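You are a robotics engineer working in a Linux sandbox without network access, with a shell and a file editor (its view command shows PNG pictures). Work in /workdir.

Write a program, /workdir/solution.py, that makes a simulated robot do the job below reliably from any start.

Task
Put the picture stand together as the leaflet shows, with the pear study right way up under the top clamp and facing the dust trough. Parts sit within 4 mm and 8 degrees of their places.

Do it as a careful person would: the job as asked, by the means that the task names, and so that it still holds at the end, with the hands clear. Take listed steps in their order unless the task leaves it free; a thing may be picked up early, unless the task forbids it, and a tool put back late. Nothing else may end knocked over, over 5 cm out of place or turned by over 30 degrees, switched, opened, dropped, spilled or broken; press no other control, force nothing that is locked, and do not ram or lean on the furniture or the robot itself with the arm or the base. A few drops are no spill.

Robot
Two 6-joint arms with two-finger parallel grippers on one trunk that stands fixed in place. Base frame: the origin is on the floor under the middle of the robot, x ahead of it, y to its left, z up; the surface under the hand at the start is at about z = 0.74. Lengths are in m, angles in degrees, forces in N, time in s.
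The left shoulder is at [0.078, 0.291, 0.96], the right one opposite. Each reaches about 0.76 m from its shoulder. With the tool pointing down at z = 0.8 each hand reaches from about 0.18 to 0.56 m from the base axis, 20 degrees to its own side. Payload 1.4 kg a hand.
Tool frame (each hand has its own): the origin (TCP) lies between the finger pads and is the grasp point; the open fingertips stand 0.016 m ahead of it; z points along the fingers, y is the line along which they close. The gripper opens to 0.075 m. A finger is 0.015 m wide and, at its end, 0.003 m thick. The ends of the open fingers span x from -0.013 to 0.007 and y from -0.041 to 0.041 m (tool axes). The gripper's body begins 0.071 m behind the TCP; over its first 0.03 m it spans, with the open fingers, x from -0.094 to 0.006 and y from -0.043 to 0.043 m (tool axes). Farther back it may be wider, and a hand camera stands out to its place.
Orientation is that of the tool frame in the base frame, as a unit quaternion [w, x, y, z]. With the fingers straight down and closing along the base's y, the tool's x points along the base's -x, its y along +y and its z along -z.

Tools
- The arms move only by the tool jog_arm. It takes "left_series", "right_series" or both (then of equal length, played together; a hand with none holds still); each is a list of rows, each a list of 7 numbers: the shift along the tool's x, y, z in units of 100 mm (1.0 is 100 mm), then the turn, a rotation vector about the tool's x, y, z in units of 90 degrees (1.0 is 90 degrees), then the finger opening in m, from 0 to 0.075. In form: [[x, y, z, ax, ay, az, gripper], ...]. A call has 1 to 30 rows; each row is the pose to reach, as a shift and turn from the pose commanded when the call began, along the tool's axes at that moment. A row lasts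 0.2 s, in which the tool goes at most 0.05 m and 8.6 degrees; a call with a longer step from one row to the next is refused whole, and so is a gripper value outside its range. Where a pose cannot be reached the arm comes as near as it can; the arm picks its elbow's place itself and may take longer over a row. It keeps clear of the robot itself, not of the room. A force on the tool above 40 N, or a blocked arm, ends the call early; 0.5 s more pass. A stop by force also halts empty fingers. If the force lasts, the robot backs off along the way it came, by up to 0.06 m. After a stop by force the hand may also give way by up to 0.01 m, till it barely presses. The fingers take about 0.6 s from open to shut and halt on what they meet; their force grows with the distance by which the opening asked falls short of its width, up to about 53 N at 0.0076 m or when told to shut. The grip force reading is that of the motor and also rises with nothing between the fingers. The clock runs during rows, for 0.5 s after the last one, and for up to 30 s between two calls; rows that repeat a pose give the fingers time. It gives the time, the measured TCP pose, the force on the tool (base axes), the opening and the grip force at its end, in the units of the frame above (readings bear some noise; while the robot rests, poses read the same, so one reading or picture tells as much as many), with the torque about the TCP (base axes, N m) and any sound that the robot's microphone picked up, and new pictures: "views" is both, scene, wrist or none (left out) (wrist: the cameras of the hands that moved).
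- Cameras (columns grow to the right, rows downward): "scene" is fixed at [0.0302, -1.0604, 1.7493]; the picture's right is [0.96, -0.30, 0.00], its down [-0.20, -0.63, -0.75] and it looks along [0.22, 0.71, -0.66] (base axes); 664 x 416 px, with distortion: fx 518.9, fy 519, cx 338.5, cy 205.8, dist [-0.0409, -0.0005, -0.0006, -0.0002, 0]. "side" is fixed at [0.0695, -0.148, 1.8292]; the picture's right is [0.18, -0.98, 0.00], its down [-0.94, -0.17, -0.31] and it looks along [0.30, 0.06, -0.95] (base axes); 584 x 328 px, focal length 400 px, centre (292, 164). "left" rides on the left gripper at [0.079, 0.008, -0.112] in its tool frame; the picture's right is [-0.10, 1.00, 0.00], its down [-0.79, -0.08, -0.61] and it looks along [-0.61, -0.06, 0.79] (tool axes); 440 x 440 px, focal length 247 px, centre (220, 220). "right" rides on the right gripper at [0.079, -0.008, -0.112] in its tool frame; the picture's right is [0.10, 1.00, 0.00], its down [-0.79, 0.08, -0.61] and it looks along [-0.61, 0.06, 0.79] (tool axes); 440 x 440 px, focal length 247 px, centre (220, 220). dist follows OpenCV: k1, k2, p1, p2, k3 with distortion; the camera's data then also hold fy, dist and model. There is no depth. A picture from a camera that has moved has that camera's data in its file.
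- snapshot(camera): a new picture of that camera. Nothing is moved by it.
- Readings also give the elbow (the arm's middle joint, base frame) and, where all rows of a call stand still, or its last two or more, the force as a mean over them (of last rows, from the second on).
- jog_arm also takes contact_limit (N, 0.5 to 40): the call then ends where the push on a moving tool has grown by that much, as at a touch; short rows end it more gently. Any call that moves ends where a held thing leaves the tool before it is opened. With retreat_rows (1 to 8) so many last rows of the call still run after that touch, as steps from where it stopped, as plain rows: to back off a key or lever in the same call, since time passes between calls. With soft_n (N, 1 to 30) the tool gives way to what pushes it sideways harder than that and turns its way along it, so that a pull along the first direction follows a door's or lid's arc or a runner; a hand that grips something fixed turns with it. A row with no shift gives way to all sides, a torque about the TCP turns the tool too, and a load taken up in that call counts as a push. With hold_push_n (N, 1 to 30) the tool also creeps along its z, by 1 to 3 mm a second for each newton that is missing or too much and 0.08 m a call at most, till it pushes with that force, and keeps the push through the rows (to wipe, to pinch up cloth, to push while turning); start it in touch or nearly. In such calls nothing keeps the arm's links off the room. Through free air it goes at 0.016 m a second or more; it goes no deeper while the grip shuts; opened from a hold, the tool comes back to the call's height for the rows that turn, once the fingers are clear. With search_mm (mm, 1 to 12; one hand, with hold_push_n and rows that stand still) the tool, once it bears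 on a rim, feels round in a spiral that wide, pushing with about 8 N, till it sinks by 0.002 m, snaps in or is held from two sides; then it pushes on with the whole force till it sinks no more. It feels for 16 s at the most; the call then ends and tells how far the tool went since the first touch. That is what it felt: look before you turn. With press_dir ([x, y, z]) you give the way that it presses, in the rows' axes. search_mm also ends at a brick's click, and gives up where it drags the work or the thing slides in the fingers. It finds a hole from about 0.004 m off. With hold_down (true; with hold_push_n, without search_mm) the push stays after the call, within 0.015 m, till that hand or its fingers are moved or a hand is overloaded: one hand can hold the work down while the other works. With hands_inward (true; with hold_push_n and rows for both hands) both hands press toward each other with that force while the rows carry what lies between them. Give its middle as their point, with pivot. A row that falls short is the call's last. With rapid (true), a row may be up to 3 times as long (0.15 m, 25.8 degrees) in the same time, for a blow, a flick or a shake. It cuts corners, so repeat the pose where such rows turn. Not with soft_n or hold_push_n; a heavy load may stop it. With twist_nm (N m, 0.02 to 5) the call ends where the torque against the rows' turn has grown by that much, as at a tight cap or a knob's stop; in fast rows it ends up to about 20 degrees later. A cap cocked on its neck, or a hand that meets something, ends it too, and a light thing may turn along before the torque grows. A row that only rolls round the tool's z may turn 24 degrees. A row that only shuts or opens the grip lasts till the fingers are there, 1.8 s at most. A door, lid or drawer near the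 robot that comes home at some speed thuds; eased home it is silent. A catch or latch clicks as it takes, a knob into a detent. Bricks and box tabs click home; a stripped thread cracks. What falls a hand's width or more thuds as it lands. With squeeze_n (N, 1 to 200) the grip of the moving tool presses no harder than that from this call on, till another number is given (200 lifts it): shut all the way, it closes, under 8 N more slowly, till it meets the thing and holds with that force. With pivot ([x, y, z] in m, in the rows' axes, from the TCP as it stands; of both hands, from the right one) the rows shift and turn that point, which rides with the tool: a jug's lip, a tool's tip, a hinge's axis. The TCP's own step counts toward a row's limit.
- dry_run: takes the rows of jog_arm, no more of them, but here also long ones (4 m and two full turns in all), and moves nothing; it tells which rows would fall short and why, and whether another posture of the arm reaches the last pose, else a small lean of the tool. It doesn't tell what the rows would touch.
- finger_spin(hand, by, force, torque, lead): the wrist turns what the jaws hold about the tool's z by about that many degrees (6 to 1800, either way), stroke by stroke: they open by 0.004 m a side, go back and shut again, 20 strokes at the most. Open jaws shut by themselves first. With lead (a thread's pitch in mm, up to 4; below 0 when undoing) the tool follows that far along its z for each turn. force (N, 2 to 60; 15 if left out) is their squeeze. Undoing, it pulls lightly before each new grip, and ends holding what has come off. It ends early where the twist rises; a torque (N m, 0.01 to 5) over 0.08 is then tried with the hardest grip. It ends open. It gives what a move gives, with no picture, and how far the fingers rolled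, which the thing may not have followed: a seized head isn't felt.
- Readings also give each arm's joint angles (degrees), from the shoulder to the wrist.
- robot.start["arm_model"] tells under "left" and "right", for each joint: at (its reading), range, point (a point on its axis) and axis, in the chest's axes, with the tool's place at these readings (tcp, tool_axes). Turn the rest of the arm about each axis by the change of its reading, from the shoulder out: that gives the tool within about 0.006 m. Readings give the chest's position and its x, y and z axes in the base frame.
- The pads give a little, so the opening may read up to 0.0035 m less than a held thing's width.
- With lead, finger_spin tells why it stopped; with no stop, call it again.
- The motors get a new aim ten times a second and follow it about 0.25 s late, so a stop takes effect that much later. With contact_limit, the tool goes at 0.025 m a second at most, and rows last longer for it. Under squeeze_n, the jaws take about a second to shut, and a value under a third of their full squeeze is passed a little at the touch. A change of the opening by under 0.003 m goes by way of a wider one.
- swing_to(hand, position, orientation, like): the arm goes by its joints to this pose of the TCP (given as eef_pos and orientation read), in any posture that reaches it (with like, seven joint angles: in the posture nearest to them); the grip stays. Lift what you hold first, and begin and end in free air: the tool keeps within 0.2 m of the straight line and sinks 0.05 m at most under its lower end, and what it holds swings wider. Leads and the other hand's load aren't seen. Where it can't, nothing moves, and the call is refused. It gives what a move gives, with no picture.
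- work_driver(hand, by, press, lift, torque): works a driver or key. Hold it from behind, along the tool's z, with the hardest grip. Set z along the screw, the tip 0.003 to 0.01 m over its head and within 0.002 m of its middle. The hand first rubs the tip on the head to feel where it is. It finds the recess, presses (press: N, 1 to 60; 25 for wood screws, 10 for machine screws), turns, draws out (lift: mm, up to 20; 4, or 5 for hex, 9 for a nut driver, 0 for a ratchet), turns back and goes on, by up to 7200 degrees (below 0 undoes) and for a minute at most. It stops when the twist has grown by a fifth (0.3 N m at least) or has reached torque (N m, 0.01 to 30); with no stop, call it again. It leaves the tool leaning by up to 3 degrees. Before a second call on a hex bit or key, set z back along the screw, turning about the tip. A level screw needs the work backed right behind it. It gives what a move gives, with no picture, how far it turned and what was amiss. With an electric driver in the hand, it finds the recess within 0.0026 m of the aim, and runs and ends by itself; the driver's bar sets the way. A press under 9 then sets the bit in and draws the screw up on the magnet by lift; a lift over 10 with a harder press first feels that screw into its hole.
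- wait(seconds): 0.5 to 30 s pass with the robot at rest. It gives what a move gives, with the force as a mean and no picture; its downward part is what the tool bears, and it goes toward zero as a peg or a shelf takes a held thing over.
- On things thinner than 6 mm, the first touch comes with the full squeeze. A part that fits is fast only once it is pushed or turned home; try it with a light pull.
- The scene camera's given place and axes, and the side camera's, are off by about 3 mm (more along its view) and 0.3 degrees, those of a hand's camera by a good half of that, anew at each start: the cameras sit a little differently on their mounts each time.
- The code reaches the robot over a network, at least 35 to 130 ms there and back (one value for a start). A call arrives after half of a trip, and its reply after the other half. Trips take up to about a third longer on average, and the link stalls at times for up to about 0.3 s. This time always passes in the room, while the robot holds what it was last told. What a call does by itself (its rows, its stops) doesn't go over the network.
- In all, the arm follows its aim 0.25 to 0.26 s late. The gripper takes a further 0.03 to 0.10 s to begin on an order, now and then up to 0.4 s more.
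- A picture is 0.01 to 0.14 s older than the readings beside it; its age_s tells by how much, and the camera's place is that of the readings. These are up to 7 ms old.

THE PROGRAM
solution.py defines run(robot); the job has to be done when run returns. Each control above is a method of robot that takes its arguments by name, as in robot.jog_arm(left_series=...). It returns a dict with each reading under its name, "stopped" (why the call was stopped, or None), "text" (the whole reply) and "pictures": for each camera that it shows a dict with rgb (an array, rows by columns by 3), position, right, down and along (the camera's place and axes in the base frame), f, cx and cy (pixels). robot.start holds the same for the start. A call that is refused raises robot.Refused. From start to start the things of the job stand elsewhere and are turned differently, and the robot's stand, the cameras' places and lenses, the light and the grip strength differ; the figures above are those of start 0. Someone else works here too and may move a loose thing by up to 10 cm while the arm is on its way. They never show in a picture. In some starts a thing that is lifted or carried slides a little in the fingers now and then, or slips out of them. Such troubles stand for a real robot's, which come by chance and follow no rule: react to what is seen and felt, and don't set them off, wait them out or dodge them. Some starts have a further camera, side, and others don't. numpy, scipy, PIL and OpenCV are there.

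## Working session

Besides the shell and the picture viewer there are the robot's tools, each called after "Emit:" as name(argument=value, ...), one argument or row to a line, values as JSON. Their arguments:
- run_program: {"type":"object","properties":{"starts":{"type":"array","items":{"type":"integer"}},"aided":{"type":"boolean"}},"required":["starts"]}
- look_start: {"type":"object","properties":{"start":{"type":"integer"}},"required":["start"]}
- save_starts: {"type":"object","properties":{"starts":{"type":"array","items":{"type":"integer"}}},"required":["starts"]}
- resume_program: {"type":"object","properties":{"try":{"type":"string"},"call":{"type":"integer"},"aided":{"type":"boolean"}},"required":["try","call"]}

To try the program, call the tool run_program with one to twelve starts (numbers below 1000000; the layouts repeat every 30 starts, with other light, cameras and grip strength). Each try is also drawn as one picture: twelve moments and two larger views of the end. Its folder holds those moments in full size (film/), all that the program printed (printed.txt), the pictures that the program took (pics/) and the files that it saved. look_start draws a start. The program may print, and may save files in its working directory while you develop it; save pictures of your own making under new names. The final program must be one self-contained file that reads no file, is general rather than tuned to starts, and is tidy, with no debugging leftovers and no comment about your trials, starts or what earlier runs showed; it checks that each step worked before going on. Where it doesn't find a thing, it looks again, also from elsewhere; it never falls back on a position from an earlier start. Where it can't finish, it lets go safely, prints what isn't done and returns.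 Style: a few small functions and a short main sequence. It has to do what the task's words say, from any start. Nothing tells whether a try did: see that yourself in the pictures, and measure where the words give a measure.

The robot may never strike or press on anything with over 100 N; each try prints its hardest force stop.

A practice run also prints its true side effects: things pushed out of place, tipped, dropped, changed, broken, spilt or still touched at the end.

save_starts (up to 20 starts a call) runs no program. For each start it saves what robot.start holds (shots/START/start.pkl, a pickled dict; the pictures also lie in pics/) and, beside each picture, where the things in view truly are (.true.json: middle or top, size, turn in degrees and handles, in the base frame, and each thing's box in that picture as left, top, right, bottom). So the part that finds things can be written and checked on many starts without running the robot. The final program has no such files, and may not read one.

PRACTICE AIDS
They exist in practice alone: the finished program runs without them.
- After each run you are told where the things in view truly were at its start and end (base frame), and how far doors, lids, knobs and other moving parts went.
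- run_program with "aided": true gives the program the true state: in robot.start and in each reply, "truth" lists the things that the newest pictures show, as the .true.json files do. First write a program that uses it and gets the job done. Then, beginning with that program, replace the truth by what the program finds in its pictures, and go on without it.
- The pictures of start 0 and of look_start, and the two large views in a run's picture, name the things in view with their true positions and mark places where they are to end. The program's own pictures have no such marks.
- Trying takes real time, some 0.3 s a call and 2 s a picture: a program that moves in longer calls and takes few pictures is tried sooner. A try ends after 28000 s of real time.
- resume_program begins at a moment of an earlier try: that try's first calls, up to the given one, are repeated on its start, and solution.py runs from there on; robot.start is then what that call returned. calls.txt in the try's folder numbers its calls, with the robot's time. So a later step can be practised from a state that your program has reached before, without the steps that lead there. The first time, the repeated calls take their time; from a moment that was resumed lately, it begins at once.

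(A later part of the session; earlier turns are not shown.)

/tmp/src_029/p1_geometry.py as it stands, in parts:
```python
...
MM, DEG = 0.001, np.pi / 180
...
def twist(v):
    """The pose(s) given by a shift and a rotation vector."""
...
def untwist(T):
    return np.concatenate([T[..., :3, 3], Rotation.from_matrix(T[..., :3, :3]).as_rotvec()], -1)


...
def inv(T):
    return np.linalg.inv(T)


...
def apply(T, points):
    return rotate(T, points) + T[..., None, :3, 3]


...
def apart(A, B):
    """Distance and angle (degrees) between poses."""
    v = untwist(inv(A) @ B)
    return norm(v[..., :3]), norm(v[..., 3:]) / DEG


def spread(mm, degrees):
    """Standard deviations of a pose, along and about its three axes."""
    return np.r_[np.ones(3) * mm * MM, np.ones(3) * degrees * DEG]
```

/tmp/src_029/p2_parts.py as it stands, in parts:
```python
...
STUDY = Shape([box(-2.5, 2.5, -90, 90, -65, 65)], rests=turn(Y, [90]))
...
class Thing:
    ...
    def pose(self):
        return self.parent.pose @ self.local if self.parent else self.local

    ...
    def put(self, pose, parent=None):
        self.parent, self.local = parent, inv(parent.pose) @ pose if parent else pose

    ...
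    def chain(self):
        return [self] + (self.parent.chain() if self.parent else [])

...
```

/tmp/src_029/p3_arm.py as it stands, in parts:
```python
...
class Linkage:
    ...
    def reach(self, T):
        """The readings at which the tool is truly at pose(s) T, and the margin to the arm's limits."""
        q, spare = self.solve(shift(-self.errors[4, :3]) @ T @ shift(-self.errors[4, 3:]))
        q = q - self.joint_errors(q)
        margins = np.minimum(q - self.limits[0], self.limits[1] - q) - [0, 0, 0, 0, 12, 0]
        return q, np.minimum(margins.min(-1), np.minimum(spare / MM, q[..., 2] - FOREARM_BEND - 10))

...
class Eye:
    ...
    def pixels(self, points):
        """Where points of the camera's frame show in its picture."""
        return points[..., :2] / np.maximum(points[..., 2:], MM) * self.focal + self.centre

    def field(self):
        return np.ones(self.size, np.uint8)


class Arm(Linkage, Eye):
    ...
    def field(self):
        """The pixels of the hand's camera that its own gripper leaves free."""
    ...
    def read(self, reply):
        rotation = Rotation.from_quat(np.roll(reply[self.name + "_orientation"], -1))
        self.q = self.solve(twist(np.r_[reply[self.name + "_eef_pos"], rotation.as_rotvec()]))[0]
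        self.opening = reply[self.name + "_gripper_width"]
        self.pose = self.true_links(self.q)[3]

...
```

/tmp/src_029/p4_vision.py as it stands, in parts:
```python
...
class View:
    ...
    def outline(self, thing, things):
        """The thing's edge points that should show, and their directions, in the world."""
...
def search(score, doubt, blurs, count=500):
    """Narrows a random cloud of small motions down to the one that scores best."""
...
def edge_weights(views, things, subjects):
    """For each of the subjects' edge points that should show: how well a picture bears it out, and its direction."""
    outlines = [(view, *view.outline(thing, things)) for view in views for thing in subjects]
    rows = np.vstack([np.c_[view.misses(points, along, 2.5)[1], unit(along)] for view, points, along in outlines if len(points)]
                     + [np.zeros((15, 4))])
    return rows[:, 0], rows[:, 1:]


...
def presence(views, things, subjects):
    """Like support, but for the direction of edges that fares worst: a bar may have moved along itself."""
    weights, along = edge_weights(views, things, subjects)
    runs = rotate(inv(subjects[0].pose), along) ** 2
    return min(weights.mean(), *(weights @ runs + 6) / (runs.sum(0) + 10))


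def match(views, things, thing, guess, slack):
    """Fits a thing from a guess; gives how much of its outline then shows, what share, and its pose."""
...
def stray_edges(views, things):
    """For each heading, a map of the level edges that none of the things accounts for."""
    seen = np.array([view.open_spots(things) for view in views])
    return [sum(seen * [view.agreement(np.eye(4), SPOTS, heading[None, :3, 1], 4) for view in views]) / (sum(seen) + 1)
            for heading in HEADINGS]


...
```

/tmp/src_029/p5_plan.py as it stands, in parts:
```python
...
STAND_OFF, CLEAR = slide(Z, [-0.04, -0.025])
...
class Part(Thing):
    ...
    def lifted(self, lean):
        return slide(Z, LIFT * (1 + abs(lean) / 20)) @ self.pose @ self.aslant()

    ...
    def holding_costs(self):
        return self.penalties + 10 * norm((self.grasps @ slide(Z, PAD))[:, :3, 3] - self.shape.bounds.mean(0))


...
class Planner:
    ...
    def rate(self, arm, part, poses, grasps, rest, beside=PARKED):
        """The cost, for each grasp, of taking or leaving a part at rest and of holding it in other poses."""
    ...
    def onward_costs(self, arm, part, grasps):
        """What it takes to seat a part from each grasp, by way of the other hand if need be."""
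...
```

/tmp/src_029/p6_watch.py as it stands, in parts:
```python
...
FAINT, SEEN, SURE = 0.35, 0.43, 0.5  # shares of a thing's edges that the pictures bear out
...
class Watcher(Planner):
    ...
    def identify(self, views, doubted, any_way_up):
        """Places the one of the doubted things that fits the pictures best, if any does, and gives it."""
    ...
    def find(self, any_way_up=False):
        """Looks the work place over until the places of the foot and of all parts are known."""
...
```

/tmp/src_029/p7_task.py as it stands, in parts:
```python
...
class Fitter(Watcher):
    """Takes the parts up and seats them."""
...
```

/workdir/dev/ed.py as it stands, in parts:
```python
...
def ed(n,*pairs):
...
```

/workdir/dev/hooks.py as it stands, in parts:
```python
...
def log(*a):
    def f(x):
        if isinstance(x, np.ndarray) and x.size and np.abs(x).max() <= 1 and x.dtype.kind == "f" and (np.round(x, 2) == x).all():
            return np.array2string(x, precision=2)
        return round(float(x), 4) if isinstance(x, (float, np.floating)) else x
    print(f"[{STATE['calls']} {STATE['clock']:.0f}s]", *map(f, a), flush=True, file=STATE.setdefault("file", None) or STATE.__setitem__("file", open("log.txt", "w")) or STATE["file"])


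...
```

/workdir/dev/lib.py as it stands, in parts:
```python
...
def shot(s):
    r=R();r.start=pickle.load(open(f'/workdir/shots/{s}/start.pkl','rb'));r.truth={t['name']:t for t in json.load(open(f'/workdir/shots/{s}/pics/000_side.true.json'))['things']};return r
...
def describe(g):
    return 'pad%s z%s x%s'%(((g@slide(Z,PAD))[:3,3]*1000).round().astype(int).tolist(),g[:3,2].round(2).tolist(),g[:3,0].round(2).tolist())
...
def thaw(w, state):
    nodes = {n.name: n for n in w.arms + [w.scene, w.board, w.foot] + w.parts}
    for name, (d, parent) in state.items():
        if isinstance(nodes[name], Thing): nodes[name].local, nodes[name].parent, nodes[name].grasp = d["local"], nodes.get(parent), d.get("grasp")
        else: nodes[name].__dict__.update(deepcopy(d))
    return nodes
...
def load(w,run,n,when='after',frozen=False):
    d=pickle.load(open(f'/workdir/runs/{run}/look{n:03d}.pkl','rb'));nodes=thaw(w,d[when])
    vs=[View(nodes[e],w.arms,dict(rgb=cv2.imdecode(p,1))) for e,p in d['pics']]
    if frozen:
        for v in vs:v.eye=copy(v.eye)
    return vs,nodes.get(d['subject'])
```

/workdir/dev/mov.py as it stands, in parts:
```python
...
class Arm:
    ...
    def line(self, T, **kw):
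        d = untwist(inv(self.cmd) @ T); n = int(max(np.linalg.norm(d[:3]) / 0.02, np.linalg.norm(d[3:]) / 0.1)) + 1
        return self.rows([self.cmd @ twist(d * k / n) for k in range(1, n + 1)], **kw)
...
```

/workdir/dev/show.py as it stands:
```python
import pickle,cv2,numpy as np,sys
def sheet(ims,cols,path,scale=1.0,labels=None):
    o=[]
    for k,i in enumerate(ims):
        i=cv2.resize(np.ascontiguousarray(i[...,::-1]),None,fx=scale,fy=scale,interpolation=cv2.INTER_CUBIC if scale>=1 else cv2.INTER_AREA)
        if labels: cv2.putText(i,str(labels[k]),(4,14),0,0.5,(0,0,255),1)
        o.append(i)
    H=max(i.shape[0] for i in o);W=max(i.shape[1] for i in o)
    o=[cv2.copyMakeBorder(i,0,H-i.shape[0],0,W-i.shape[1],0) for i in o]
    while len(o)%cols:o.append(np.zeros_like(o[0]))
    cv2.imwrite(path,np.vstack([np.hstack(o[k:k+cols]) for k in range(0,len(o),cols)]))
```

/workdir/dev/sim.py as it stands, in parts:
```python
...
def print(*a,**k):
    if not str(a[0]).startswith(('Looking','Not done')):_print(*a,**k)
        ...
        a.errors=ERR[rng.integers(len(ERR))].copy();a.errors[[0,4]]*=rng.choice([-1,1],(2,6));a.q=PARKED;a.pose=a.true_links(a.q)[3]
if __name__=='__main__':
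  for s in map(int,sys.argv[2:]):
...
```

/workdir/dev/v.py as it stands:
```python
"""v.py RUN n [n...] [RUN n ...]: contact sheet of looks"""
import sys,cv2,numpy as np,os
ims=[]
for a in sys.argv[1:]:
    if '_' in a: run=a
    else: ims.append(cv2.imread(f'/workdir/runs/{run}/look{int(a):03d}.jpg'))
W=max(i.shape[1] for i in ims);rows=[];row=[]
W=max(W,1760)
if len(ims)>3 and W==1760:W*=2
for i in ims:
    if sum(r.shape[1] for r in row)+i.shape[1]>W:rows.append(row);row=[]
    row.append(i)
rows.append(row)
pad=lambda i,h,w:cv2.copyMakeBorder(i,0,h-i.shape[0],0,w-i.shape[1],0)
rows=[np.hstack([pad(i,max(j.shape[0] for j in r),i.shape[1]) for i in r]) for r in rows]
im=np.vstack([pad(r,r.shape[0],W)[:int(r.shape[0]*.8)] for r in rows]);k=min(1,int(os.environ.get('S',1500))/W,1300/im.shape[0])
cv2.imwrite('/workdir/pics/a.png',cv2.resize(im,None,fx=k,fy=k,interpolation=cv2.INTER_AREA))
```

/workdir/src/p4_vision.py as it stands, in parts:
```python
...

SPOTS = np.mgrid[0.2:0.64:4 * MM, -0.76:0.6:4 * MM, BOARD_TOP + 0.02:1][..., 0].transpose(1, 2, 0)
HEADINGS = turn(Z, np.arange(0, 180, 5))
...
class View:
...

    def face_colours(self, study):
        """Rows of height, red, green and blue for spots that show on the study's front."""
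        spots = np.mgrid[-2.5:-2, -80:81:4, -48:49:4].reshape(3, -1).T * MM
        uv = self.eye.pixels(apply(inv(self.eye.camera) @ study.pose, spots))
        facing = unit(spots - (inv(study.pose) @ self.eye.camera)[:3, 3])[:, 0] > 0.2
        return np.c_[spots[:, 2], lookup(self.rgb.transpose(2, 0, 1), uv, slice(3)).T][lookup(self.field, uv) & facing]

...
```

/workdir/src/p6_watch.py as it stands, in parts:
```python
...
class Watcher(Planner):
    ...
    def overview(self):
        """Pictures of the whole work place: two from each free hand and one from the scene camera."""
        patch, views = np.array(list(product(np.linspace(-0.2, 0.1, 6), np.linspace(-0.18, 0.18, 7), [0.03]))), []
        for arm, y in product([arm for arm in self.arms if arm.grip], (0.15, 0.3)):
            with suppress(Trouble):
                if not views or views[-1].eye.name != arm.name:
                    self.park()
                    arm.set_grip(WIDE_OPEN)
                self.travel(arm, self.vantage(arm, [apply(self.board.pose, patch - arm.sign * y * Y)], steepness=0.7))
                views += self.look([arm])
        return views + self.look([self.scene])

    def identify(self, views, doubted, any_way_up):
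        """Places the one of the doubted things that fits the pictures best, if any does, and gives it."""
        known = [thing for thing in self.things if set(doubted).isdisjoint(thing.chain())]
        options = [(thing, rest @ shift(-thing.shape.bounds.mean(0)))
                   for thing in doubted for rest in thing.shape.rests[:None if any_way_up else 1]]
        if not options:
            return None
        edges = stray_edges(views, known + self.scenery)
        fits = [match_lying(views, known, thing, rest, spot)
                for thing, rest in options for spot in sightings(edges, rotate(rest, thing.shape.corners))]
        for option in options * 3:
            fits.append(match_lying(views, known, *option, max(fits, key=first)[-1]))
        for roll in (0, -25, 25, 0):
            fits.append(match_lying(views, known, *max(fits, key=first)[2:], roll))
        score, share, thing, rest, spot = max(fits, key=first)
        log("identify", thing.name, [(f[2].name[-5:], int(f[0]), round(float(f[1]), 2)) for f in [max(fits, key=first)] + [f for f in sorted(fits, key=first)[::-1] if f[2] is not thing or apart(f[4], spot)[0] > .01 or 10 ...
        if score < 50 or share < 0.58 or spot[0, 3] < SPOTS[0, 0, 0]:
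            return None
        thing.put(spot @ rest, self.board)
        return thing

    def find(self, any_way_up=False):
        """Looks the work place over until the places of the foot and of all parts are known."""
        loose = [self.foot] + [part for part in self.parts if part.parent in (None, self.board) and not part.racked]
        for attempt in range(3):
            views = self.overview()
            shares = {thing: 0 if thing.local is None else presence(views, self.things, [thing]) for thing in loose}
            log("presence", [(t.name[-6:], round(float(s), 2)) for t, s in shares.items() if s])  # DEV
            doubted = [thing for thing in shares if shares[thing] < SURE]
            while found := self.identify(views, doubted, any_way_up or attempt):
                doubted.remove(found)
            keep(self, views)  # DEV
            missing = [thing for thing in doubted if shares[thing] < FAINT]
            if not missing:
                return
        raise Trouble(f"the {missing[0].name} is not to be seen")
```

View /workdir/pics/a.png

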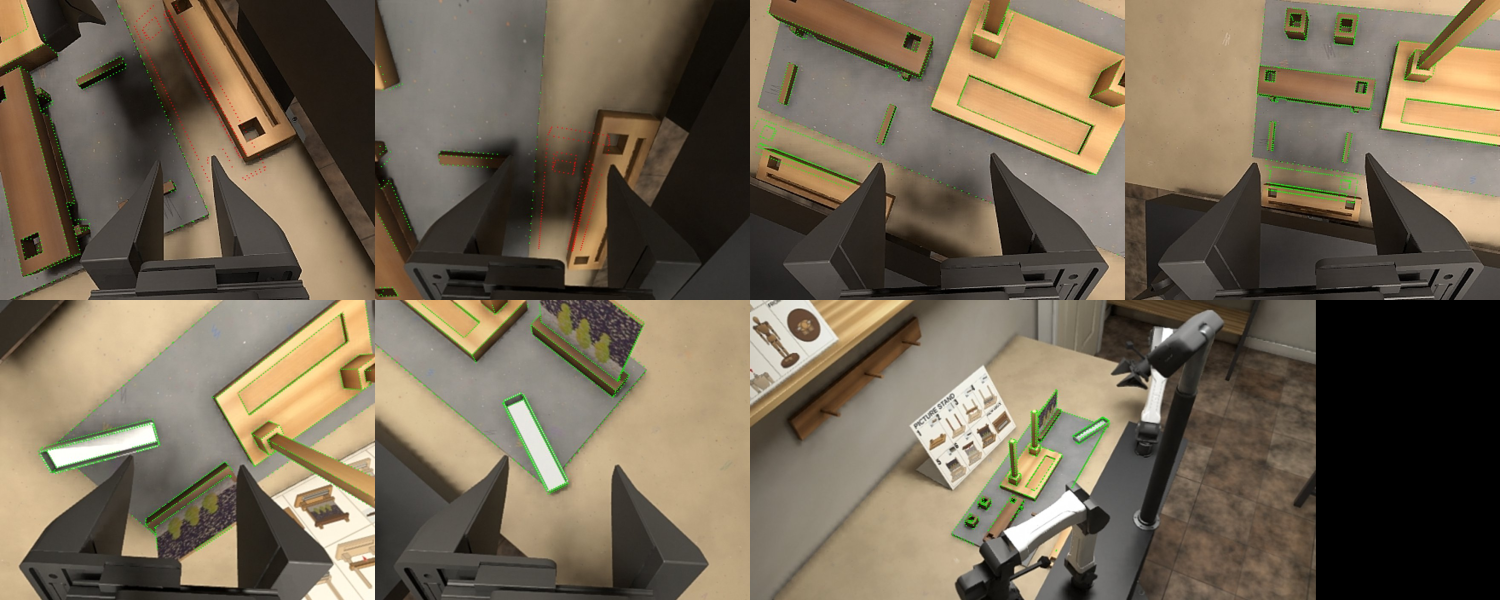

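```bash
cd /workdir; cat > dev/t53.py <<'E'
exec(open('/workdir/dev/lib.py').read())
w=Fitter(shot(15));thaw(w,pickle.load(open('runs/029_start75/state396.pkl','rb'))[1]);st=w.parts[4];a=w.arms[1]
print(a.limits,a.errors)
c=w.rate(a,st,[st.pose,st.lifted(0)],st.grasps,st.pose);ok=c<np.inf
G=st.grasps[ok];o=w.onward_costs(a,st,G);h=st.holding_costs()[ok];c=c[ok]
for k in np.argsort(c+o+h)[:12]:
    q,m=a.reach(st.pose@G[k]);print(describe(G[k]),round(c[k],1),round(o[k],1),round(h[k],1),q.round(),round(m,1),a.reach(st.pose@G[k]@STAND_OFF)[1].round(1))
g=G[np.argmin(c+o+h)];p0=st.pose
load(w,'029_start75',34);print(untwist(inv(p0)@st.pose)/spread(1,1),a.q,a.reach(st.pose@g@np.array([STAND_OFF,CLEAR,np.eye(4)])),a.reach(a.pose))
E
./py dev/t53.py; S=1300 ./py dev/v.py 029_start75 34
```

```text
[[-148.  -88.    2.  -88.    2. -118.]
 [ 173.  118.  175.   88.  178.  118.]] [[-0.04 -0.73  1.19  2.03  0.76 -0.58]
 [ 0.   -0.48 -0.31 -0.98  5.83  0.  ]
 [ 0.    0.   -0.    0.    0.   -0.  ]
 [ 0.13  0.01 -0.01 -0.06 -0.1  -0.1 ]
 [ 0.02  0.01 -0.   -0.    0.   -0.  ]]
pad[0, 20, 43] z[0.0, -0.26, -0.97] x[-0.0, 0.97, -0.26] 1.8 5.5 0.5 [-23.  60.  39.  72. 103.  68.] 13.8 2.9
pad[0, 0, 43] z[0.0, -0.26, -0.97] x[0.0, -0.97, 0.26] 0.7 16.0 0.4 [ -16.   54.   55.   64.  104. -106.] 12.3 13.5
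pad[0, 0, 51] z[0.0, -0.26, -0.97] x[0.0, -0.97, 0.26] 0.7 16.0 0.5 [ -16.   53.   54.   66.  104. -106.] 12.3 13.5
pad[0, 20, 43] z[0.0, -0.26, -0.97] x[0.0, -0.97, 0.26] 0.7 16.0 0.5 [ -13.   52.   58.   63.  104. -103.] 14.6 15.9
pad[0, -20, 43] z[0.0, -0.26, -0.97] x[0.0, -0.97, 0.26] 0.8 16.0 0.5 [ -18.   55.   52.   65.  104. -108.] 10.0 11.2
pad[0, 20, 51] z[0.0, -0.26, -0.97] x[0.0, -0.97, 0.26] 0.7 16.0 0.5 [ -13.   52.   56.   65.  104. -103.] 14.6 14.7
pad[0, -20, 51] z[0.0, -0.5, -0.87] x[-0.0, 0.87, -0.5] 0.7 16.0 0.5 [-22.  55.  47.  62. 117.  66.] 23.4 16.9
pad[0, -45, 51] z[0.0, -0.5, -0.87] x[-0.0, 0.87, -0.5] 0.6 16.0 0.7 [-25.  59.  41.  64. 116.  63.] 15.8 10.3
pad[0, 0, 51] z[0.0, -0.5, -0.87] x[0.0, -0.87, 0.5] 0.8 16.0 0.5 [ -11.   51.   64.   55.  119. -103.] 15.4 18.1
pad[0, -20, 51] z[0.0, -0.26, -0.97] x[0.0, -0.97, 0.26] 0.8 16.0 0.5 [ -18.   55.   51.   66.  104. -108.] 10.0 11.2
pad[0, -45, 43] z[0.0, -0.26, -0.97] x[0.0, -0.97, 0.26] 1.0 16.0 0.6 [ -21.   58.   47.   66.  103. -111.] 7.2 8.3
pad[0, 45, 43] z[0.0, -0.0, -1.0] x[0.0, -1.0, 0.0] 1.1 16.0 0.6 [ -15.   55.   49.   73.   89. -105.] 13.0 5.0
[ 4.05 -0.11 -0.54 -0.2   0.93  0.12] [-21.41  61.57  26.51  78.06 103.02  68.73] (array([[-20.89,  68.76,  12.42,  90.67, 103.73,  68.8 ],
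       [-21.31,  68.05,  17.03,  86.68, 103.69,  68.37],
       [-22.01,  64.1 ,  30.51,  77.01, 103.63,  67.65]]), array([-11.34,  -6.73,   6.41])) (array([-21.41,  61.58,  26.51,  78.06, 103.03,  68.73]), np.float64(2.7522184491361354))
```

View /workdir/pics/a.png

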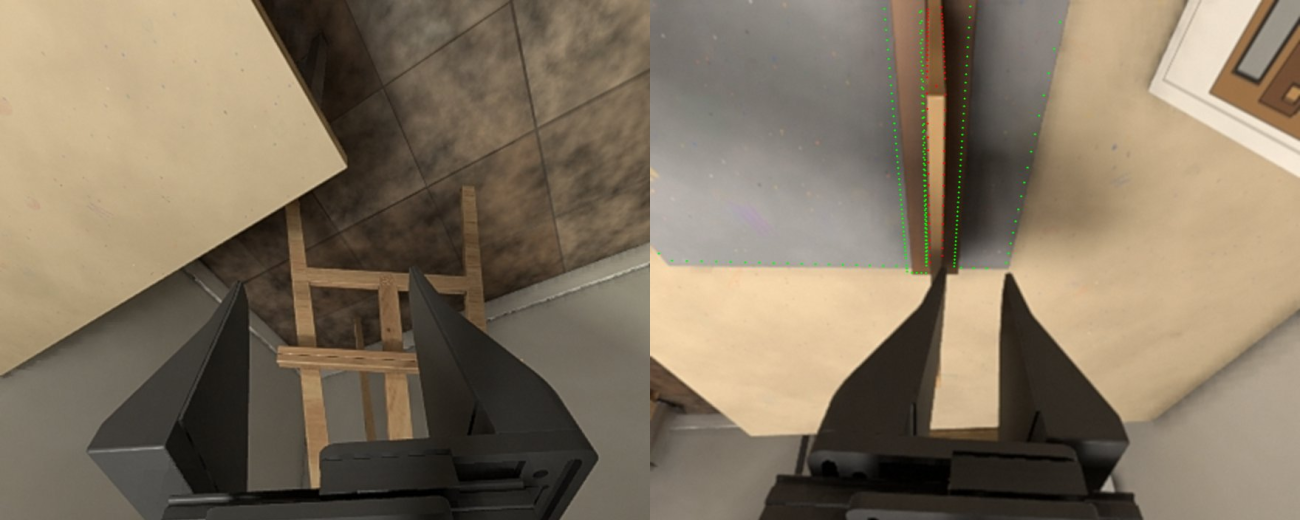

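```bash
cd /workdir; ls runs/029_start75 | grep -v "^look\|^state"; ./py - <<'E'
import glob,re
rows=[]
for f in sorted(glob.glob('runs/02[4-9]_*/log.txt')):
    L=open(f).read().splitlines()
    for i,l in enumerate(L):
        m=re.match(r"\[(\d+) \S+ identify (.*?) \[\('.*?', (-?\d+), ([\d.]+)\).*\] \[(.*)\]",l)
        if m:
            nxt=[x for x in L[i+1:] if f'presence {m[2]} ' in x or f'identify {m[2]}' in x][:1]
            rows.append((float(m[4]),int(m[3]),m[2],f[5:-8],m[1],nxt and nxt[0].split()[-1] if nxt and 'presence' in nxt[0] else '-',' '.join(m[5].split())))
rows.sort()
print(len(rows))
for r in rows:
    if .55<r[0]<.77 or r[0]>=.77 and r[1]<140:print(*r)
E
```

```text
calls.txt
film
film.png
log.txt
moves.pkl
pics
printed.txt
solution.py
160
0.56 62 foot 028_start60 404 - 423.3 -167.6 772.9 11.7 -8.4 -1.3
0.56 72 pear study 029_start75 603 - 467.0 -295.0 805.2 0.4 66.9 0.8
0.57 57 ledge 028_start65 488 - 378.4 -123.5 777.0 -1.3 176.3 2.4
0.58 43 pear study 029_start75 577 - 378.0 35.3 764.5 -144.9 -1.0 105.9
0.59 46 top clamp 028_start65 314 - 476.3 -363.3 813.6 124.7 -2.5 -128.7
0.59 91 top clamp 028_start65 400 - 477.8 -370.6 781.6 -1.3 -111.7 0.7
0.6 55 top clamp 028_start60 658 - 470.7 -414.7 801.7 -59.5 1.0 169.4
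0.61 58 top clamp 028_start60 507 - 470.5 -404.6 828.0 0.5 145.5 -0.2
0.61 86 ledge 029_start98 524 0.33 469.1 -343.1 775.7 0.1 -104.1 -0.2
0.61 103 top clamp 029_start75 36 - 466.3 17.1 764.2 -1.3 -1.1 -0.2
0.62 71 ledge 028_start65 352 - 463.4 -371.4 787.9 -157.0 1.0 87.3
0.62 80 top clamp 028_start65 488 - 463.0 -353.8 789.6 -0.3 -128.1 -0.1
0.62 97 ledge 028_start65 548 - 467.5 -371.1 792.8 -149.5 -4.1 97.3
0.62 124 ledge 028_start65 504 - 468.7 -363.0 790.1 150.5 -0.3 -98.1
0.63 53 pear study 029_start75 516 0.38 381.7 20.4 755.2 -0.6 63.1 -0.4
0.64 73 pear study 029_start75 708 0.31 378.2 33.4 767.8 -143.7 -0.7 107.6
0.64 99 ledge 029_start98 401 0.3 462.4 -353.0 783.7 0.4 68.3 0.6
0.64 108 ledge 029_start98 314 0.34 454.0 -356.3 789.7 -156.3 -0.4 88.7
0.64 161 dust trough 028_start63 604 0.66 322.9 -287.7 756.3 -0.6 -0.5 -108.9
0.66 23 top clamp 028_start65 504 - 289.8 156.2 762.6 -0.3 1.3 31.5
0.66 79 pear study 029_start75 455 0.31 377.3 31.8 770.2 133.7 0.1 -120.4
0.66 83 right upright 028_start61 166 - 521.0 -348.4 777.2 72.2 -65.8 65.9
0.67 164 dust trough 029_start70 36 - 368.6 -564.6 761.0 -0.3 -0.8 -22.9
0.68 207 ledge 029_start75 36 0.49 367.0 15.9 765.1 -0.3 -10.9 0.3
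0.69 56 right upright 028_start60 122 - 461.8 -326.2 775.8 93.4 6.7 -2.9
0.7 96 top clamp 024_start31 34 - 533.7 -415.4 803.7 -0.3 -33.5 0.2
0.7 109 right upright 028_start63 122 - 531.3 -445.6 760.2 -1.2 -120.3 -127.4
0.7 131 right upright 028_start61 122 - 572.9 -283.0 771.5 -42.4 -99.5 -99.7
0.7 160 dust trough 024_start31 340 0.59 379.6 -395.2 759.1 0.2 -1.8 11.5
0.7 167 dust trough 028_start65 34 - 301.4 -225.5 760.6 -0.6 -1.0 0.7
0.7 179 dust trough 024_start35 36 0.14 298.5 -234.0 760.2 -0.1 -2.2 0.4
0.7 187 dust trough 024_start47 36 0.57 395.2 -449.3 760.0 -0.3 -0.6 -123.3
0.7 208 dust trough 029_start73 36 0.51 301.3 -404.5 756.5 1.3 -9.9 -7.1
0.71 100 pear study 029_start75 631 0.44 380.0 44.0 757.7 -129.5 -3.3 121.9
0.71 191 dust trough 029_start77 36 0.42 399.7 -440.5 759.5 -1.3 2.0 56.9
0.71 202 dust trough 029_start72 343 0.53 366.0 -370.4 762.6 -0.5 -1.8 98.6
0.71 226 dust trough 029_start70 346 0.52 368.1 -565.1 761.3 0.1 -1.2 -23.0
0.72 249 dust trough 024_start31 34 0.13 338.1 -342.0 759.5 24.7 2.4 -164.9
0.73 24 top clamp 028_start65 532 - 451.4 254.6 766.4 9.9 -1.4 166.7
0.73 73 dust trough 028_start61 597 0.3 585.4 -19.5 785.4 7.5 64.8 11.6
0.73 96 right upright 028_start60 168 - 467.6 -338.2 769.0 72.8 -67.6 66.4
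0.73 163 dust trough 028_start62 38 - 436.7 -431.9 761.0 -4.1 0.3 167.8
0.73 182 dust trough 029_start70 257 - 368.1 -565.0 761.3 -1.2 0.3 156.7
0.73 185 dust trough 028_start64 30 - 270.1 -441.8 759.2 1.5 -1.3 172.9
0.73 198 dust trough 024_start39 36 0.62 310.7 -338.4 760.3 -1.3 -0.1 -126.0
0.73 214 dust trough 028_start61 688 0.52 428.8 -268.5 781.2 -0.5 0.1 -32.1
0.73 229 ledge 024_start35 36 0.45 287.0 156.8 763.7 -3.2 0.6 28.9
0.73 237 ledge 024_start45 38 0.66 367.3 5.3 764.3 1.3 -2.9 0.5
0.73 242 dust trough 029_start76 36 0.66 308.2 -325.1 759.9 0.6 0.8 164.4
0.73 271 dust trough 024_start44 36 0.59 275.7 -273.8 760.0 0.3 2.9 -2.9
0.73 306 ledge 029_start70 346 0.6 351.0 -94.0 775.6 -8.6 -4.9 11.9
0.74 45 top clamp 028_start65 548 - 288.2 165.6 759.6 -1.9 1.0 29.8
0.74 80 left upright 028_start63 376 - 529.6 -295.0 761.6 70.1 -67.4 67.9
0.75 123 right upright 028_start65 252 - 481.2 -449.6 766.3 -68.5 72.2 70.1
0.75 187 ledge 024_start31 34 0.62 298.0 12.0 757.3 14.9 -0.9 -176.0
0.75 188 dust trough 024_start35 401 0.68 330.5 -152.2 759.6 -0.2 -2.6 1.3
0.75 204 ledge 029_start81 32 0.7 232.6 -89.6 756.9 -18.7 -0.5 178.2
0.75 226 ledge 028_start63 36 - 374.6 225.7 766.5 3.6 -0.1 -19.5
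0.75 231 dust trough 024_start45 38 0.46 387.7 -488.5 759.9 0.2 -1.5 43.5
0.75 235 dust trough 029_start75 36 0.47 387.7 -477.7 759.9 0.5 -1.4 43.5
0.75 256 dust trough 029_start71 36 - 349.9 -442.7 760.6 -0.4 0.8 65.0
0.75 278 ledge 028_start65 34 - 288.5 164.2 764.8 -3.1 2.2 29.2
0.75 280 ledge 024_start47 36 0.67 329.3 110.5 766.4 -3.4 1.5 20.5
0.76 171 ledge 029_start98 490 - 179.3 142.7 750.3 0.0 -1.0 1.0
0.76 186 dust trough 028_start60 36 - 295.7 -457.1 760.9 -1.5 -0.7 -144.0
0.76 265 ledge 028_start64 30 - 272.2 21.8 765.6 -3.7 -13.7 20.2
0.77 95 top clamp 024_start31 340 - 472.4 223.2 763.6 -21.4 -22.7 -90.0
0.78 83 ledge 028_start65 332 - 289.2 163.9 764.4 -2.3 -0.5 29.0
0.78 92 right upright 028_start65 116 - 483.1 -290.9 762.4 68.5 -66.1 67.0
0.79 116 left upright 028_start63 422 - 643.9 176.5 753.7 88.0 -6.0 -20.4
0.8 127 right upright 028_start63 170 - 524.8 -291.3 771.2 71.7 -67.9 67.8
0.88 109 right upright 028_start60 214 - 522.7 -207.6 758.6 89.5 4.2 4.3
```

```bash
cd /workdir; grep -l "identify" dev/*.py; cat $(grep -l "identify" dev/t*.py | tail -1)
```

```text
(no output)
```

```bash
cd /workdir; grep -l "find(\|overview" dev/*.py; cat $(grep -l "overview" dev/t*.py | tail -1); cat dev/v.py; cat dev/ed.py
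```

```text
dev/sim.py
dev/t15.py
"""t15.py any RUN[:n] ... offline finder on the overview ending with look n"""
exec(open('dev/lib.py').read())
for run in sys.argv[2:]:
    run,_,n=os.path.basename(run).partition(':');n=int(n or 6)
    s=int(run.split('start')[1]);r=shot(s%30);w=Fitter(r);V=[]
    for k in range(n-5,n):V+=load(w,run,k,frozen=True)[0]
    print('==',run);t=time.time();w.overview=lambda:V
    try:w.find(int(sys.argv[1]))
    except Trouble as e:print(e)
    print(round(time.time()-t))
"""v.py RUN n [n...] [RUN n ...]: contact sheet of looks"""
import sys,cv2,numpy as np,os
ims=[]
for a in sys.argv[1:]:
    if '_' in a: run=a
    else: ims.append(cv2.imread(f'/workdir/runs/{run}/look{int(a):03d}.jpg'))
W=max(i.shape[1] for i in ims);rows=[];row=[]
W=max(W,1760)
if len(ims)>3 and W==1760:W*=2
for i in ims:
    if sum(r.shape[1] for r in row)+i.shape[1]>W:rows.append(row);row=[]
    row.append(i)
rows.append(row)
pad=lambda i,h,w:cv2.copyMakeBorder(i,0,h-i.shape[0],0,w-i.shape[1],0)
rows=[np.hstack([pad(i,max(j.shape[0] for j in r),i.shape[1]) for i in r]) for r in rows]
im=np.vstack([pad(r,r.shape[0],W)[:int(r.shape[0]*.8)] for r in rows]);k=min(1,int(os.environ.get('S',1500))/W,1300/im.shape[0])
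cv2.imwrite('/workdir/pics/a.png',cv2.resize(im,None,fx=k,fy=k,interpolation=cv2.INTER_AREA))
import glob
def ed(n,*pairs):
    p=glob.glob(f'/workdir/src/p{n}*.py')[0] if isinstance(n,int) else n;s=open(p).read()
    for a,b in zip(pairs[::2],pairs[1::2]):
        if isinstance(a,tuple):
            i=s.index(a[0]);j=s.index(a[1],i) if a[1] else len(s);s=s[:i]+b+s[j:]
        else:
            assert s.count(a)==1,(s.count(a),a);s=s.replace(a,b)
    open(p,'w').write(s)
```

```bash
cd /workdir; cat > dev/t54.py <<'E'
exec(open('dev/lib.py').read())
import re
def overviews(pattern):
  for run in sorted(glob.glob('runs/'+pattern)):
    ids=[]
    for l in open(run+'/log.txt'):
        m=re.match(r"\[(\d+) \S+ identify (.*?) \[\('.*?', (-?\d+), ([\d.]+)\).*\] \[(.*)\]",l)
        if m:ids.append((m[2],int(m[3]),float(m[4]),twist(np.array(m[5].split(),float)*spread(1,1))))
        m=re.match(r"\[(\d+) \S+ look (\d+) \[(.*'scene')\]",l)
        if m and m[3].count(',')>=2:
            yield run[5:],int(m[2]),m[3].count(',')+1,ids;ids=[]
def masked(view,known,r):
    v=copy(view);f=view.field.astype(np.uint8)
    for t in known:
        P,A=view.outline(t,known)
        for a,b in zip(*(view.eye.pixels(apply(inv(view.eye.camera),P+s*A)).round().astype(int).tolist() for s in(-.7,.7))):cv2.line(f,a,b,0,r)
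    v.field=f>0;return v
if __name__=='__main__':
 for run,n,k,ids in overviews(sys.argv[1]):
    if not any(i[2]>.55 and i[1]>40 and (i[2]<.7 or i[1]<175) for i in ids):continue
    w=Fitter(shot(int(run.split('start')[1])%30));V=[]
    for j in range(n-k,n):V+=load(w,run,j,frozen=True)[0]
    nodes=thaw(w,pickle.load(open(f'runs/{run}/look{n:03d}.pkl','rb'))['after'])
    for i,(name,sc,sh,pose) in enumerate(ids):
        if not(sh>.55 and sc>40 and (sh<.7 or sc<175)):continue
        later=[nodes[x[0]] for x in ids[i:]];known=[t for t in w.things if set(later).isdisjoint(t.chain())];t=copy(nodes[name]);t.put(pose,w.board)
        M=[masked(v,known,3) for v in V];a=edge_weights(M,known+[t],[t])[0]
        hid=(edge_weights(V,known,known)[0]-.45).sum()-(edge_weights(V,known+[t],known)[0]-.45).sum()
        print(run[1:3]+run[9:],n,name[-7:].ljust(7),sc,sh,'pres %.2f masked %d %.2f hid %d'%(presence(V,known+[t],[t]),(a-.45).sum(),a.mean(),hid),(t.local[:3,3]/MM).round().astype(int),flush=True)
E
./py dev/t54.py '02[2-9]_*' | sort -k3,3 -k4,4n
```

```text
2231 12  trough 73 0.65 pres 0.36 masked 71 0.64 hid 0 [-271 -373   10]
2861 73  trough 73 0.73 pres 0.39 masked -4 0.37 hid 7 [122 137  35]
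2241 6  trough 139 0.71 pres 0.64 masked 135 0.71 hid 1 [ -68 -244   10]
2431 32  trough 160 0.7 pres 0.48 masked 156 0.70 hid 0 [ -85 -247    9]
2863 72  trough 161 0.64 pres 0.56 masked 147 0.63 hid -15 [-138 -186    6]
2862 6  trough 163 0.73 pres 0.48 masked 161 0.73 hid 0 [ -35 -233   11]
2970 6  trough 164 0.67 pres 0.53 masked 150 0.67 hid -1 [ -41 -317   11]
2238 6  trough 166 0.71 pres 0.58 masked 149 0.70 hid -2 [-104 -315   11]
2865 5  trough 167 0.7 pres 0.51 masked 164 0.69 hid 0 [-113 -129   11]
2981 6  trough 169 0.79 pres 0.49 masked 168 0.81 hid 0 [-120 -326   11]
2240 6  trough 171 0.69 pres 0.59 masked 161 0.69 hid -2 [ -42 -318   11]
2243 6  trough 173 0.72 pres 0.54 masked 144 0.71 hid -3 [-165 -210    8]
2236 6  trough 187 0.69 pres 0.61 masked 155 0.68 hid -4 [-139 -208   10]
2860 50 foot    62 0.56 pres 0.55 masked 61 0.56 hid 0 [ 19 -16  23]
2865 65 ledge   57 0.57 pres 0.34 masked -11 0.40 hid 102 [-36 -28  27]
2865 43 ledge   71 0.62 pres 0.43 masked -5 0.40 hid 52 [  48 -276   38]
2865 39 ledge   83 0.78 pres 0.57 masked 65 0.76 hid -8 [-123  260   14]
2998 66 ledge   86 0.61 pres 0.28 masked -35 0.19 hid 155 [  63 -248   26]
2865 77 ledge   97 0.62 pres 0.31 masked -13 0.36 hid 51 [  52 -276   43]
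2998 47 ledge   99 0.64 pres 0.40 masked -26 0.28 hid 151 [  57 -258   34]
2998 34 ledge   108 0.64 pres 0.38 masked -33 0.23 hid 84 [  48 -261   40]
2865 69 ledge   124 0.62 pres 0.40 masked -19 0.32 hid 82 [  53 -268   40]
2250 6 ledge   151 0.69 pres 0.66 masked 141 0.69 hid -27 [-80 373  12]
2998 60 ledge   171 0.76 pres 0.73 masked 171 0.76 hid 0 [-227  237    0]
2975 6 ledge   207 0.68 pres 0.68 masked 166 0.67 hid -32 [-98 260  15]
2240 6 ledge   213 0.68 pres 0.66 masked 186 0.67 hid -33 [-117  201   17]
2237 53 p clamp 147 0.85 pres 0.61 masked 135 0.84 hid -26 [ 27 245  14]
2240 6 p clamp 100 0.64 pres 0.43 masked 73 0.65 hid -42 [ -2 279  22]
2241 6 p clamp 168 0.86 pres 0.78 masked 151 0.86 hid -8 [ 30 303  15]
2253 6 p clamp 112 0.78 pres 0.63 masked 100 0.77 hid -2 [ 61 386  12]
2431 32 p clamp 95 0.77 pres 0.68 masked 72 0.75 hid 0 [ 11 371  14]
2431 6 p clamp 96 0.7 pres 0.48 masked -20 0.23 hid 137 [  69 -268   54]
2435 6 p clamp 149 0.81 pres 0.69 masked 130 0.80 hid -19 [ 38 350  18]
2860 65 p clamp 58 0.61 pres 0.35 masked -5 0.42 hid 82 [  67 -253   78]
2860 78 p clamp 55 0.6 pres 0.36 masked -26 0.24 hid 127 [  68 -263   52]
2865 39 p clamp 46 0.59 pres 0.30 masked -57 0.30 hid 146 [  61 -268   64]
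2865 49 p clamp 91 0.59 pres 0.32 masked -27 0.30 hid 110 [  62 -275   32]
2865 65 p clamp 80 0.62 pres 0.30 masked -22 0.11 hid 79 [  48 -258   40]
2865 77 p clamp 45 0.74 pres 0.60 masked 26 0.71 hid 0 [-124  262   10]
2974 6 p clamp 162 0.77 pres 0.59 masked 116 0.74 hid -46 [ -1 260  20]
2975 6 p clamp 103 0.61 pres 0.58 masked 67 0.59 hid -61 [  1 261  14]
2981 6 p clamp 166 0.89 pres 0.69 masked 141 0.88 hid -25 [  1 260  17]
2975 40 r study 79 0.66 pres 0.38 masked -31 0.03 hid 80 [-88 276  20]
2975 47 r study 53 0.63 pres 0.32 masked -32 0.02 hid 76 [-84 265   5]
2975 54 r study 43 0.58 pres 0.29 masked -39 0.03 hid 69 [-87 280  15]
2975 60 r study 72 0.56 pres 0.32 masked -44 0.22 hid 337 [  1 -51  55]
2975 66 r study 100 0.71 pres 0.52 masked -33 0.03 hid 76 [-85 288   8]
2975 73 r study 73 0.64 pres 0.29 masked -37 0.03 hid 157 [-87 278  18]
2860 14 upright 56 0.69 pres 0.47 masked -16 0.03 hid 48 [  58 -174   26]
2863 46 upright 80 0.74 pres 0.54 masked -13 0.06 hid 5 [  69 -195   12]
2861 20 upright 83 0.66 pres 0.43 masked -36 0.07 hid 96 [  56 -192   27]
2865 13 upright 92 0.78 pres 0.55 masked -8 0.08 hid 48 [  68 -195   12]
2860 20 upright 96 0.73 pres 0.47 masked -20 0.12 hid 89 [  64 -186   19]
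2860 26 upright 109 0.88 pres 0.67 masked 90 0.89 hid -1 [119 -56   9]
2863 14 upright 109 0.7 pres 0.34 masked -25 0.06 hid 80 [  69 -346   10]
2863 52 upright 116 0.79 pres 0.61 masked 93 0.77 hid -1 [186 276   4]
2865 30 upright 123 0.75 pres 0.49 masked -16 0.07 hid 75 [  65 -354   16]
2863 20 upright 127 0.8 pres 0.52 masked -14 0.02 hid 84 [  64 -191   21]
2861 14 upright 131 0.7 pres 0.32 masked 60 0.61 hid 0 [ 108 -127   22]
2865 19 upright 148 0.78 pres 0.36 masked -17 0.04 hid 50 [  68 -354   12]
2861 26 upright 158 0.81 pres 0.66 masked 106 0.82 hid -11 [133  28   7]
2863 32 upright 160 0.81 pres 0.53 masked -14 0.02 hid 110 [  68 -195   13]
```

```bash
cd /workdir/dev; ../py - <<'E'
from ed import ed
ed(4,"SPOTS = np.mgrid[0.2:0.64","SPOTS = np.mgrid[0.14:0.68",
"    def face_colours(", '''    def without(self, things):
        """The same view with the things' edges blanked out."""
        view, field = copy(self), self.field.astype(np.uint8)
        for points, along in (self.outline(thing, things) for thing in things):
            ends = self.eye.pixels(apply(inv(self.eye.camera), np.stack([points - 0.7 * along, points + 0.7 * along], 1)))
            cv2.polylines(field, list(ends.round().astype(np.int32)), False, 0, 3)
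        view.field, view.edges = field > 0, {0: self.edges[0] * field}
        return view

    def face_colours(''')
ed(6,"        edges = stray_edges(views, known + self.scenery)\n","        views = [view.without(known) for view in views]\n        edges = stray_edges(views, [thing for thing in known if thing.shape is STUDY] + self.scenery)\n",
("        if score < 50 or share < 0.58","    def find("),'''        twin = copy(thing)
        twin.put(spot @ rest)
        if score < 45 or share < 0.55 or presence(views, known + [twin], [twin]) < SEEN:
            return None
        thing.put(twin.pose, self.board)
        return thing

''',
"np.linspace(-0.2, 0.1, 6)","np.linspace(-0.23, 0.12, 6)")
E
cd ..; cat > dev/t55.py <<'E'
"""t55.py PATTERN [mod rem]: rerun identify on saved overviews"""
src=open('dev/t54.py').read();exec(src[:src.index("if __name__")])
OUT=[]
def log(*a):
    if a[0]=='identify':OUT.append(a)
for c,(run,n,k,ids) in enumerate(overviews(sys.argv[1])):
    if not ids or len(sys.argv)>2 and c%int(sys.argv[2])!=int(sys.argv[3]):continue
    w=Fitter(shot(int(run.split('start')[1])%30));V=[]
    for j in range(n-k,n):V+=load(w,run,j,frozen=True)[0]
    nodes={t.name:t for t in w.parts+[w.foot]}
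    doubted=[t for t in nodes.values() if t.local is None or t.name in [i[0] for i in ids]];s=f'{run[1:3]}{run[9:]}:{n}';t0=time.time()
    while doubted:
        OUT.clear();f=w.identify(V,doubted,n>7);o=OUT[0];old=[i for i in ids if i[0]==o[1]];p=twist(o[3]*spread(1,1))
        d=apart(old[0][3],p) if old else (9,0)
        same=d[0]<.008 and (d[1]<12 or d[1]>168 and 'trough' in o[1] or 'upright' in o[1])
        s+=f" | {o[1][-5:]} {o[2][0][1]} {o[2][0][2]}"+('' if f else ' REJ')+('' if same or not f else f' NEW{o[3].round().astype(int).tolist()}')
        if not f:break
        doubted.remove(f)
    print(s,'%ds'%(time.time()-t0),flush=True)
E
(./py dev/t55.py '02[89]_*' 2 0 > /tmp/a & ./py dev/t55.py '02[89]_*' 2 1 > /tmp/b; wait); sort -t: -k1,1n -k2,2n /tmp/a /tmp/b
```

```text
2860:6 | ledge 289 0.79 | clamp 166 0.87 | rough 159 0.76 23s
2860:14 | right 96 0.86 NEW[538, -367, 760, 7, -124, -125] 7s
2860:20 | right 105 0.86 NEW[523, -208, 759, 89, 3, 5] 7s
2860:26 | right 82 0.89 7s
2860:46 | foot 110 0.62 NEW[485, -167, 748, 1, -1, 178] 3s
2860:50 | foot 209 0.84 NEW[426, -169, 748, 1, 0, -2] 3s
2860:54 | foot 18 0.48 REJ 4s
2860:61 | rough 163 0.8 | foot 306 0.82 NEW[425, -188, 750, 0, 0, -3] 16s
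2860:65 | clamp 46 0.57 REJ 12s
2860:78 | clamp 36 0.63 REJ 10s
2861:6 | ledge 186 0.78 | rough 167 0.77 | clamp 149 0.88 23s
2861:14 | right 70 0.65 REJ 7s
2861:20 | right 51 0.7 NEW[193, -573, 749, -7, -124, -124] 5s
2861:26 | right 130 0.73 REJ 8s
2861:41 | right 60 0.57 NEW[192, -140, 747, -16, -120, -118] 7s
2861:73 | rough 196 0.75 NEW[428, -268, 781, 0, -1, -32] 13s
2861:80 | rough 212 0.72 NEW[428, -268, 783, 0, 0, -32] 15s
2861:86 | rough 180 0.73 REJ 13s
2862:6 | clamp 214 0.88 | rough 163 0.73 | ledge 161 0.81 23s
2863:6 | rough 269 0.77 | clamp 168 0.87 | ledge 188 0.73 23s
2863:14 | right 21 0.6 REJ 5s
2863:20 | right 74 0.64 REJ 5s
2863:26 | right -1 0.44 REJ 5s
2863:32 | right 4 0.5 REJ 4s
2863:40 | right 58 0.63 NEW[193, -584, 754, -19, -118, -116] 5s
2863:46 | right 20 0.53 REJ 6s
2863:52 | right 29 0.59 REJ 5s
2863:72 | rough 149 0.64 13s
2864:6 | clamp 164 0.88 | ledge 223 0.76 | rough 138 0.7 22s
2864:20 | foot 252 0.78 3s
2864:33 | ledge 143 0.82 NEW[269, 22, 764, 174, 29, 19] 13s
2865:5 | ledge 245 0.76 | clamp 193 0.9 | rough 170 0.7 23s
2865:13 | right 29 0.6 REJ 6s
2865:19 | right 15 0.52 REJ 7s
2865:30 | right 10 0.51 REJ 8s
2865:39 | ledge 66 0.76 | clamp -31 0.33 REJ 37s
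2865:43 | clamp 13 0.51 REJ 23s
2865:49 | ledge -3 0.44 REJ 24s
2865:53 | ledge 30 0.65 REJ 12s
2865:57 | clamp 33 0.56 REJ 11s
2865:61 | ledge -6 0.44 REJ 15s
2865:65 | ledge 43 0.6 REJ 23s
2865:69 | ledge 33 0.75 REJ 19s
2865:73 | clamp 22 0.73 REJ 8s
2865:77 | ledge 42 0.72 REJ 21s
2865:81 | ledge 24 0.54 REJ 15s
2970:6 | ledge 215 0.77 | clamp 168 0.84 | rough 151 0.67 24s
2970:25 | ledge 211 0.77 | rough 192 0.71 39s
2970:34 | ledge 241 0.72 | rough 218 0.69 45s
2971:6 | ledge 294 0.77 | rough 247 0.75 | clamp 209 0.84 23s
2971:26 | rough 15 0.5 REJ 12s
2971:30 | rough -23 0.15 REJ 10s
2971:34 | rough 44 0.54 REJ 11s
2972:6 | rough 275 0.76 | ledge 290 0.82 | clamp 209 0.91 26s
2972:31 | rough 198 0.71 13s
2973:6 | ledge 279 0.81 | clamp 178 0.87 | rough 171 0.7 23s
2974:6 | rough 247 0.79 | ledge 224 0.79 | clamp 117 0.74 25s
2975:6 | rough 229 0.75 | ledge 147 0.65 | clamp 69 0.59 24s
2975:40 | study 27 0.52 REJ 5s
2975:47 | study 2 0.46 REJ 5s
2975:54 | study -51 0.2 REJ 5s
2975:60 | clamp 173 0.88 | study 79 0.69 REJ 20s
2975:66 | study -3 0.44 REJ 5s
2975:73 | clamp 164 0.88 | study 22 0.52 REJ 18s
2976:6 | rough 222 0.73 | ledge 221 0.77 | clamp 193 0.89 24s
2977:6 | ledge 260 0.76 | clamp 248 0.9 | rough 154 0.69 22s
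2981:6 | ledge 189 0.76 | clamp 140 0.88 | rough 122 0.74 21s
2998:28 | ledge 200 0.79 NEW[178, 144, 749, 0, 0, 1] 13s
```

```bash
cd /workdir; for f in runs/01[89]_*/log.txt runs/02[0249]_*/log.txt; do awk -v f=$f '/=========/{p=$4" "$5; st=$1} /closed/{c=$1" "$2} /STOPPED.*left the tool/{print f, p, "closed",c, "slip", $1,$2,$6,$7}' $f; done; echo; for f in runs/02[249]_*/log.txt; do ./py - $f <<'E'
import sys,re
p=None;last=None
for l in open(sys.argv[1]):
    if '=====' in l:p=l.split()[3:5]
    if 'closed' in l:last=None
    m=re.search(r'in hand \[(.*)\]',l)
    if m:
        v=[float(x) for x in m[1].split()];d=[a-b for a,b in zip(v,last or [0]*6)]
        if max(map(abs,d))>6:print(sys.argv[1][5:-8],*p,l.split()[0],[round(x) for x in d],'first' if last is None else '')
        last=v
E
done
```

```text
runs/018_start21/log.txt ledge state closed [135 271s] slip [137 274s] row 7
runs/018_start21/log.txt ledge state closed [185 374s] slip [192 389s] row 14
runs/022_start36/log.txt top clamp closed [635 837s] slip [639 841s] row 8
runs/022_start53/log.txt ledge state closed [257 362s] slip [270 386s] row 15
runs/024_start46/log.txt pear study closed [383 538s] slip [396 560s] row 16
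runs/029_start70/log.txt ledge state closed [278 430s] slip [294 450s] row 11

022_start53 pear study [628 [-4, 0, -8, 0, 0, 0] first
029_start70 pear study [559 [4, 1, 16, 0, -2, 0] 
029_start71 ledge state [237 [1, 0, 1, -1, -22, -2] 
029_start72 pear study [504 [9, -4, 4, 0, 0, 0] 
029_start73 left upright [140 [6, 0, 1, -1, -1, 0] first
029_start74 left upright [145 [10, 1, 6, -1, 1, 0] first
029_start74 pear study [447 [-1, 0, 7, 0, -1, 0] 
029_start75 ledge state [229 [3, -1, 6, -8, 1, 0] first
```

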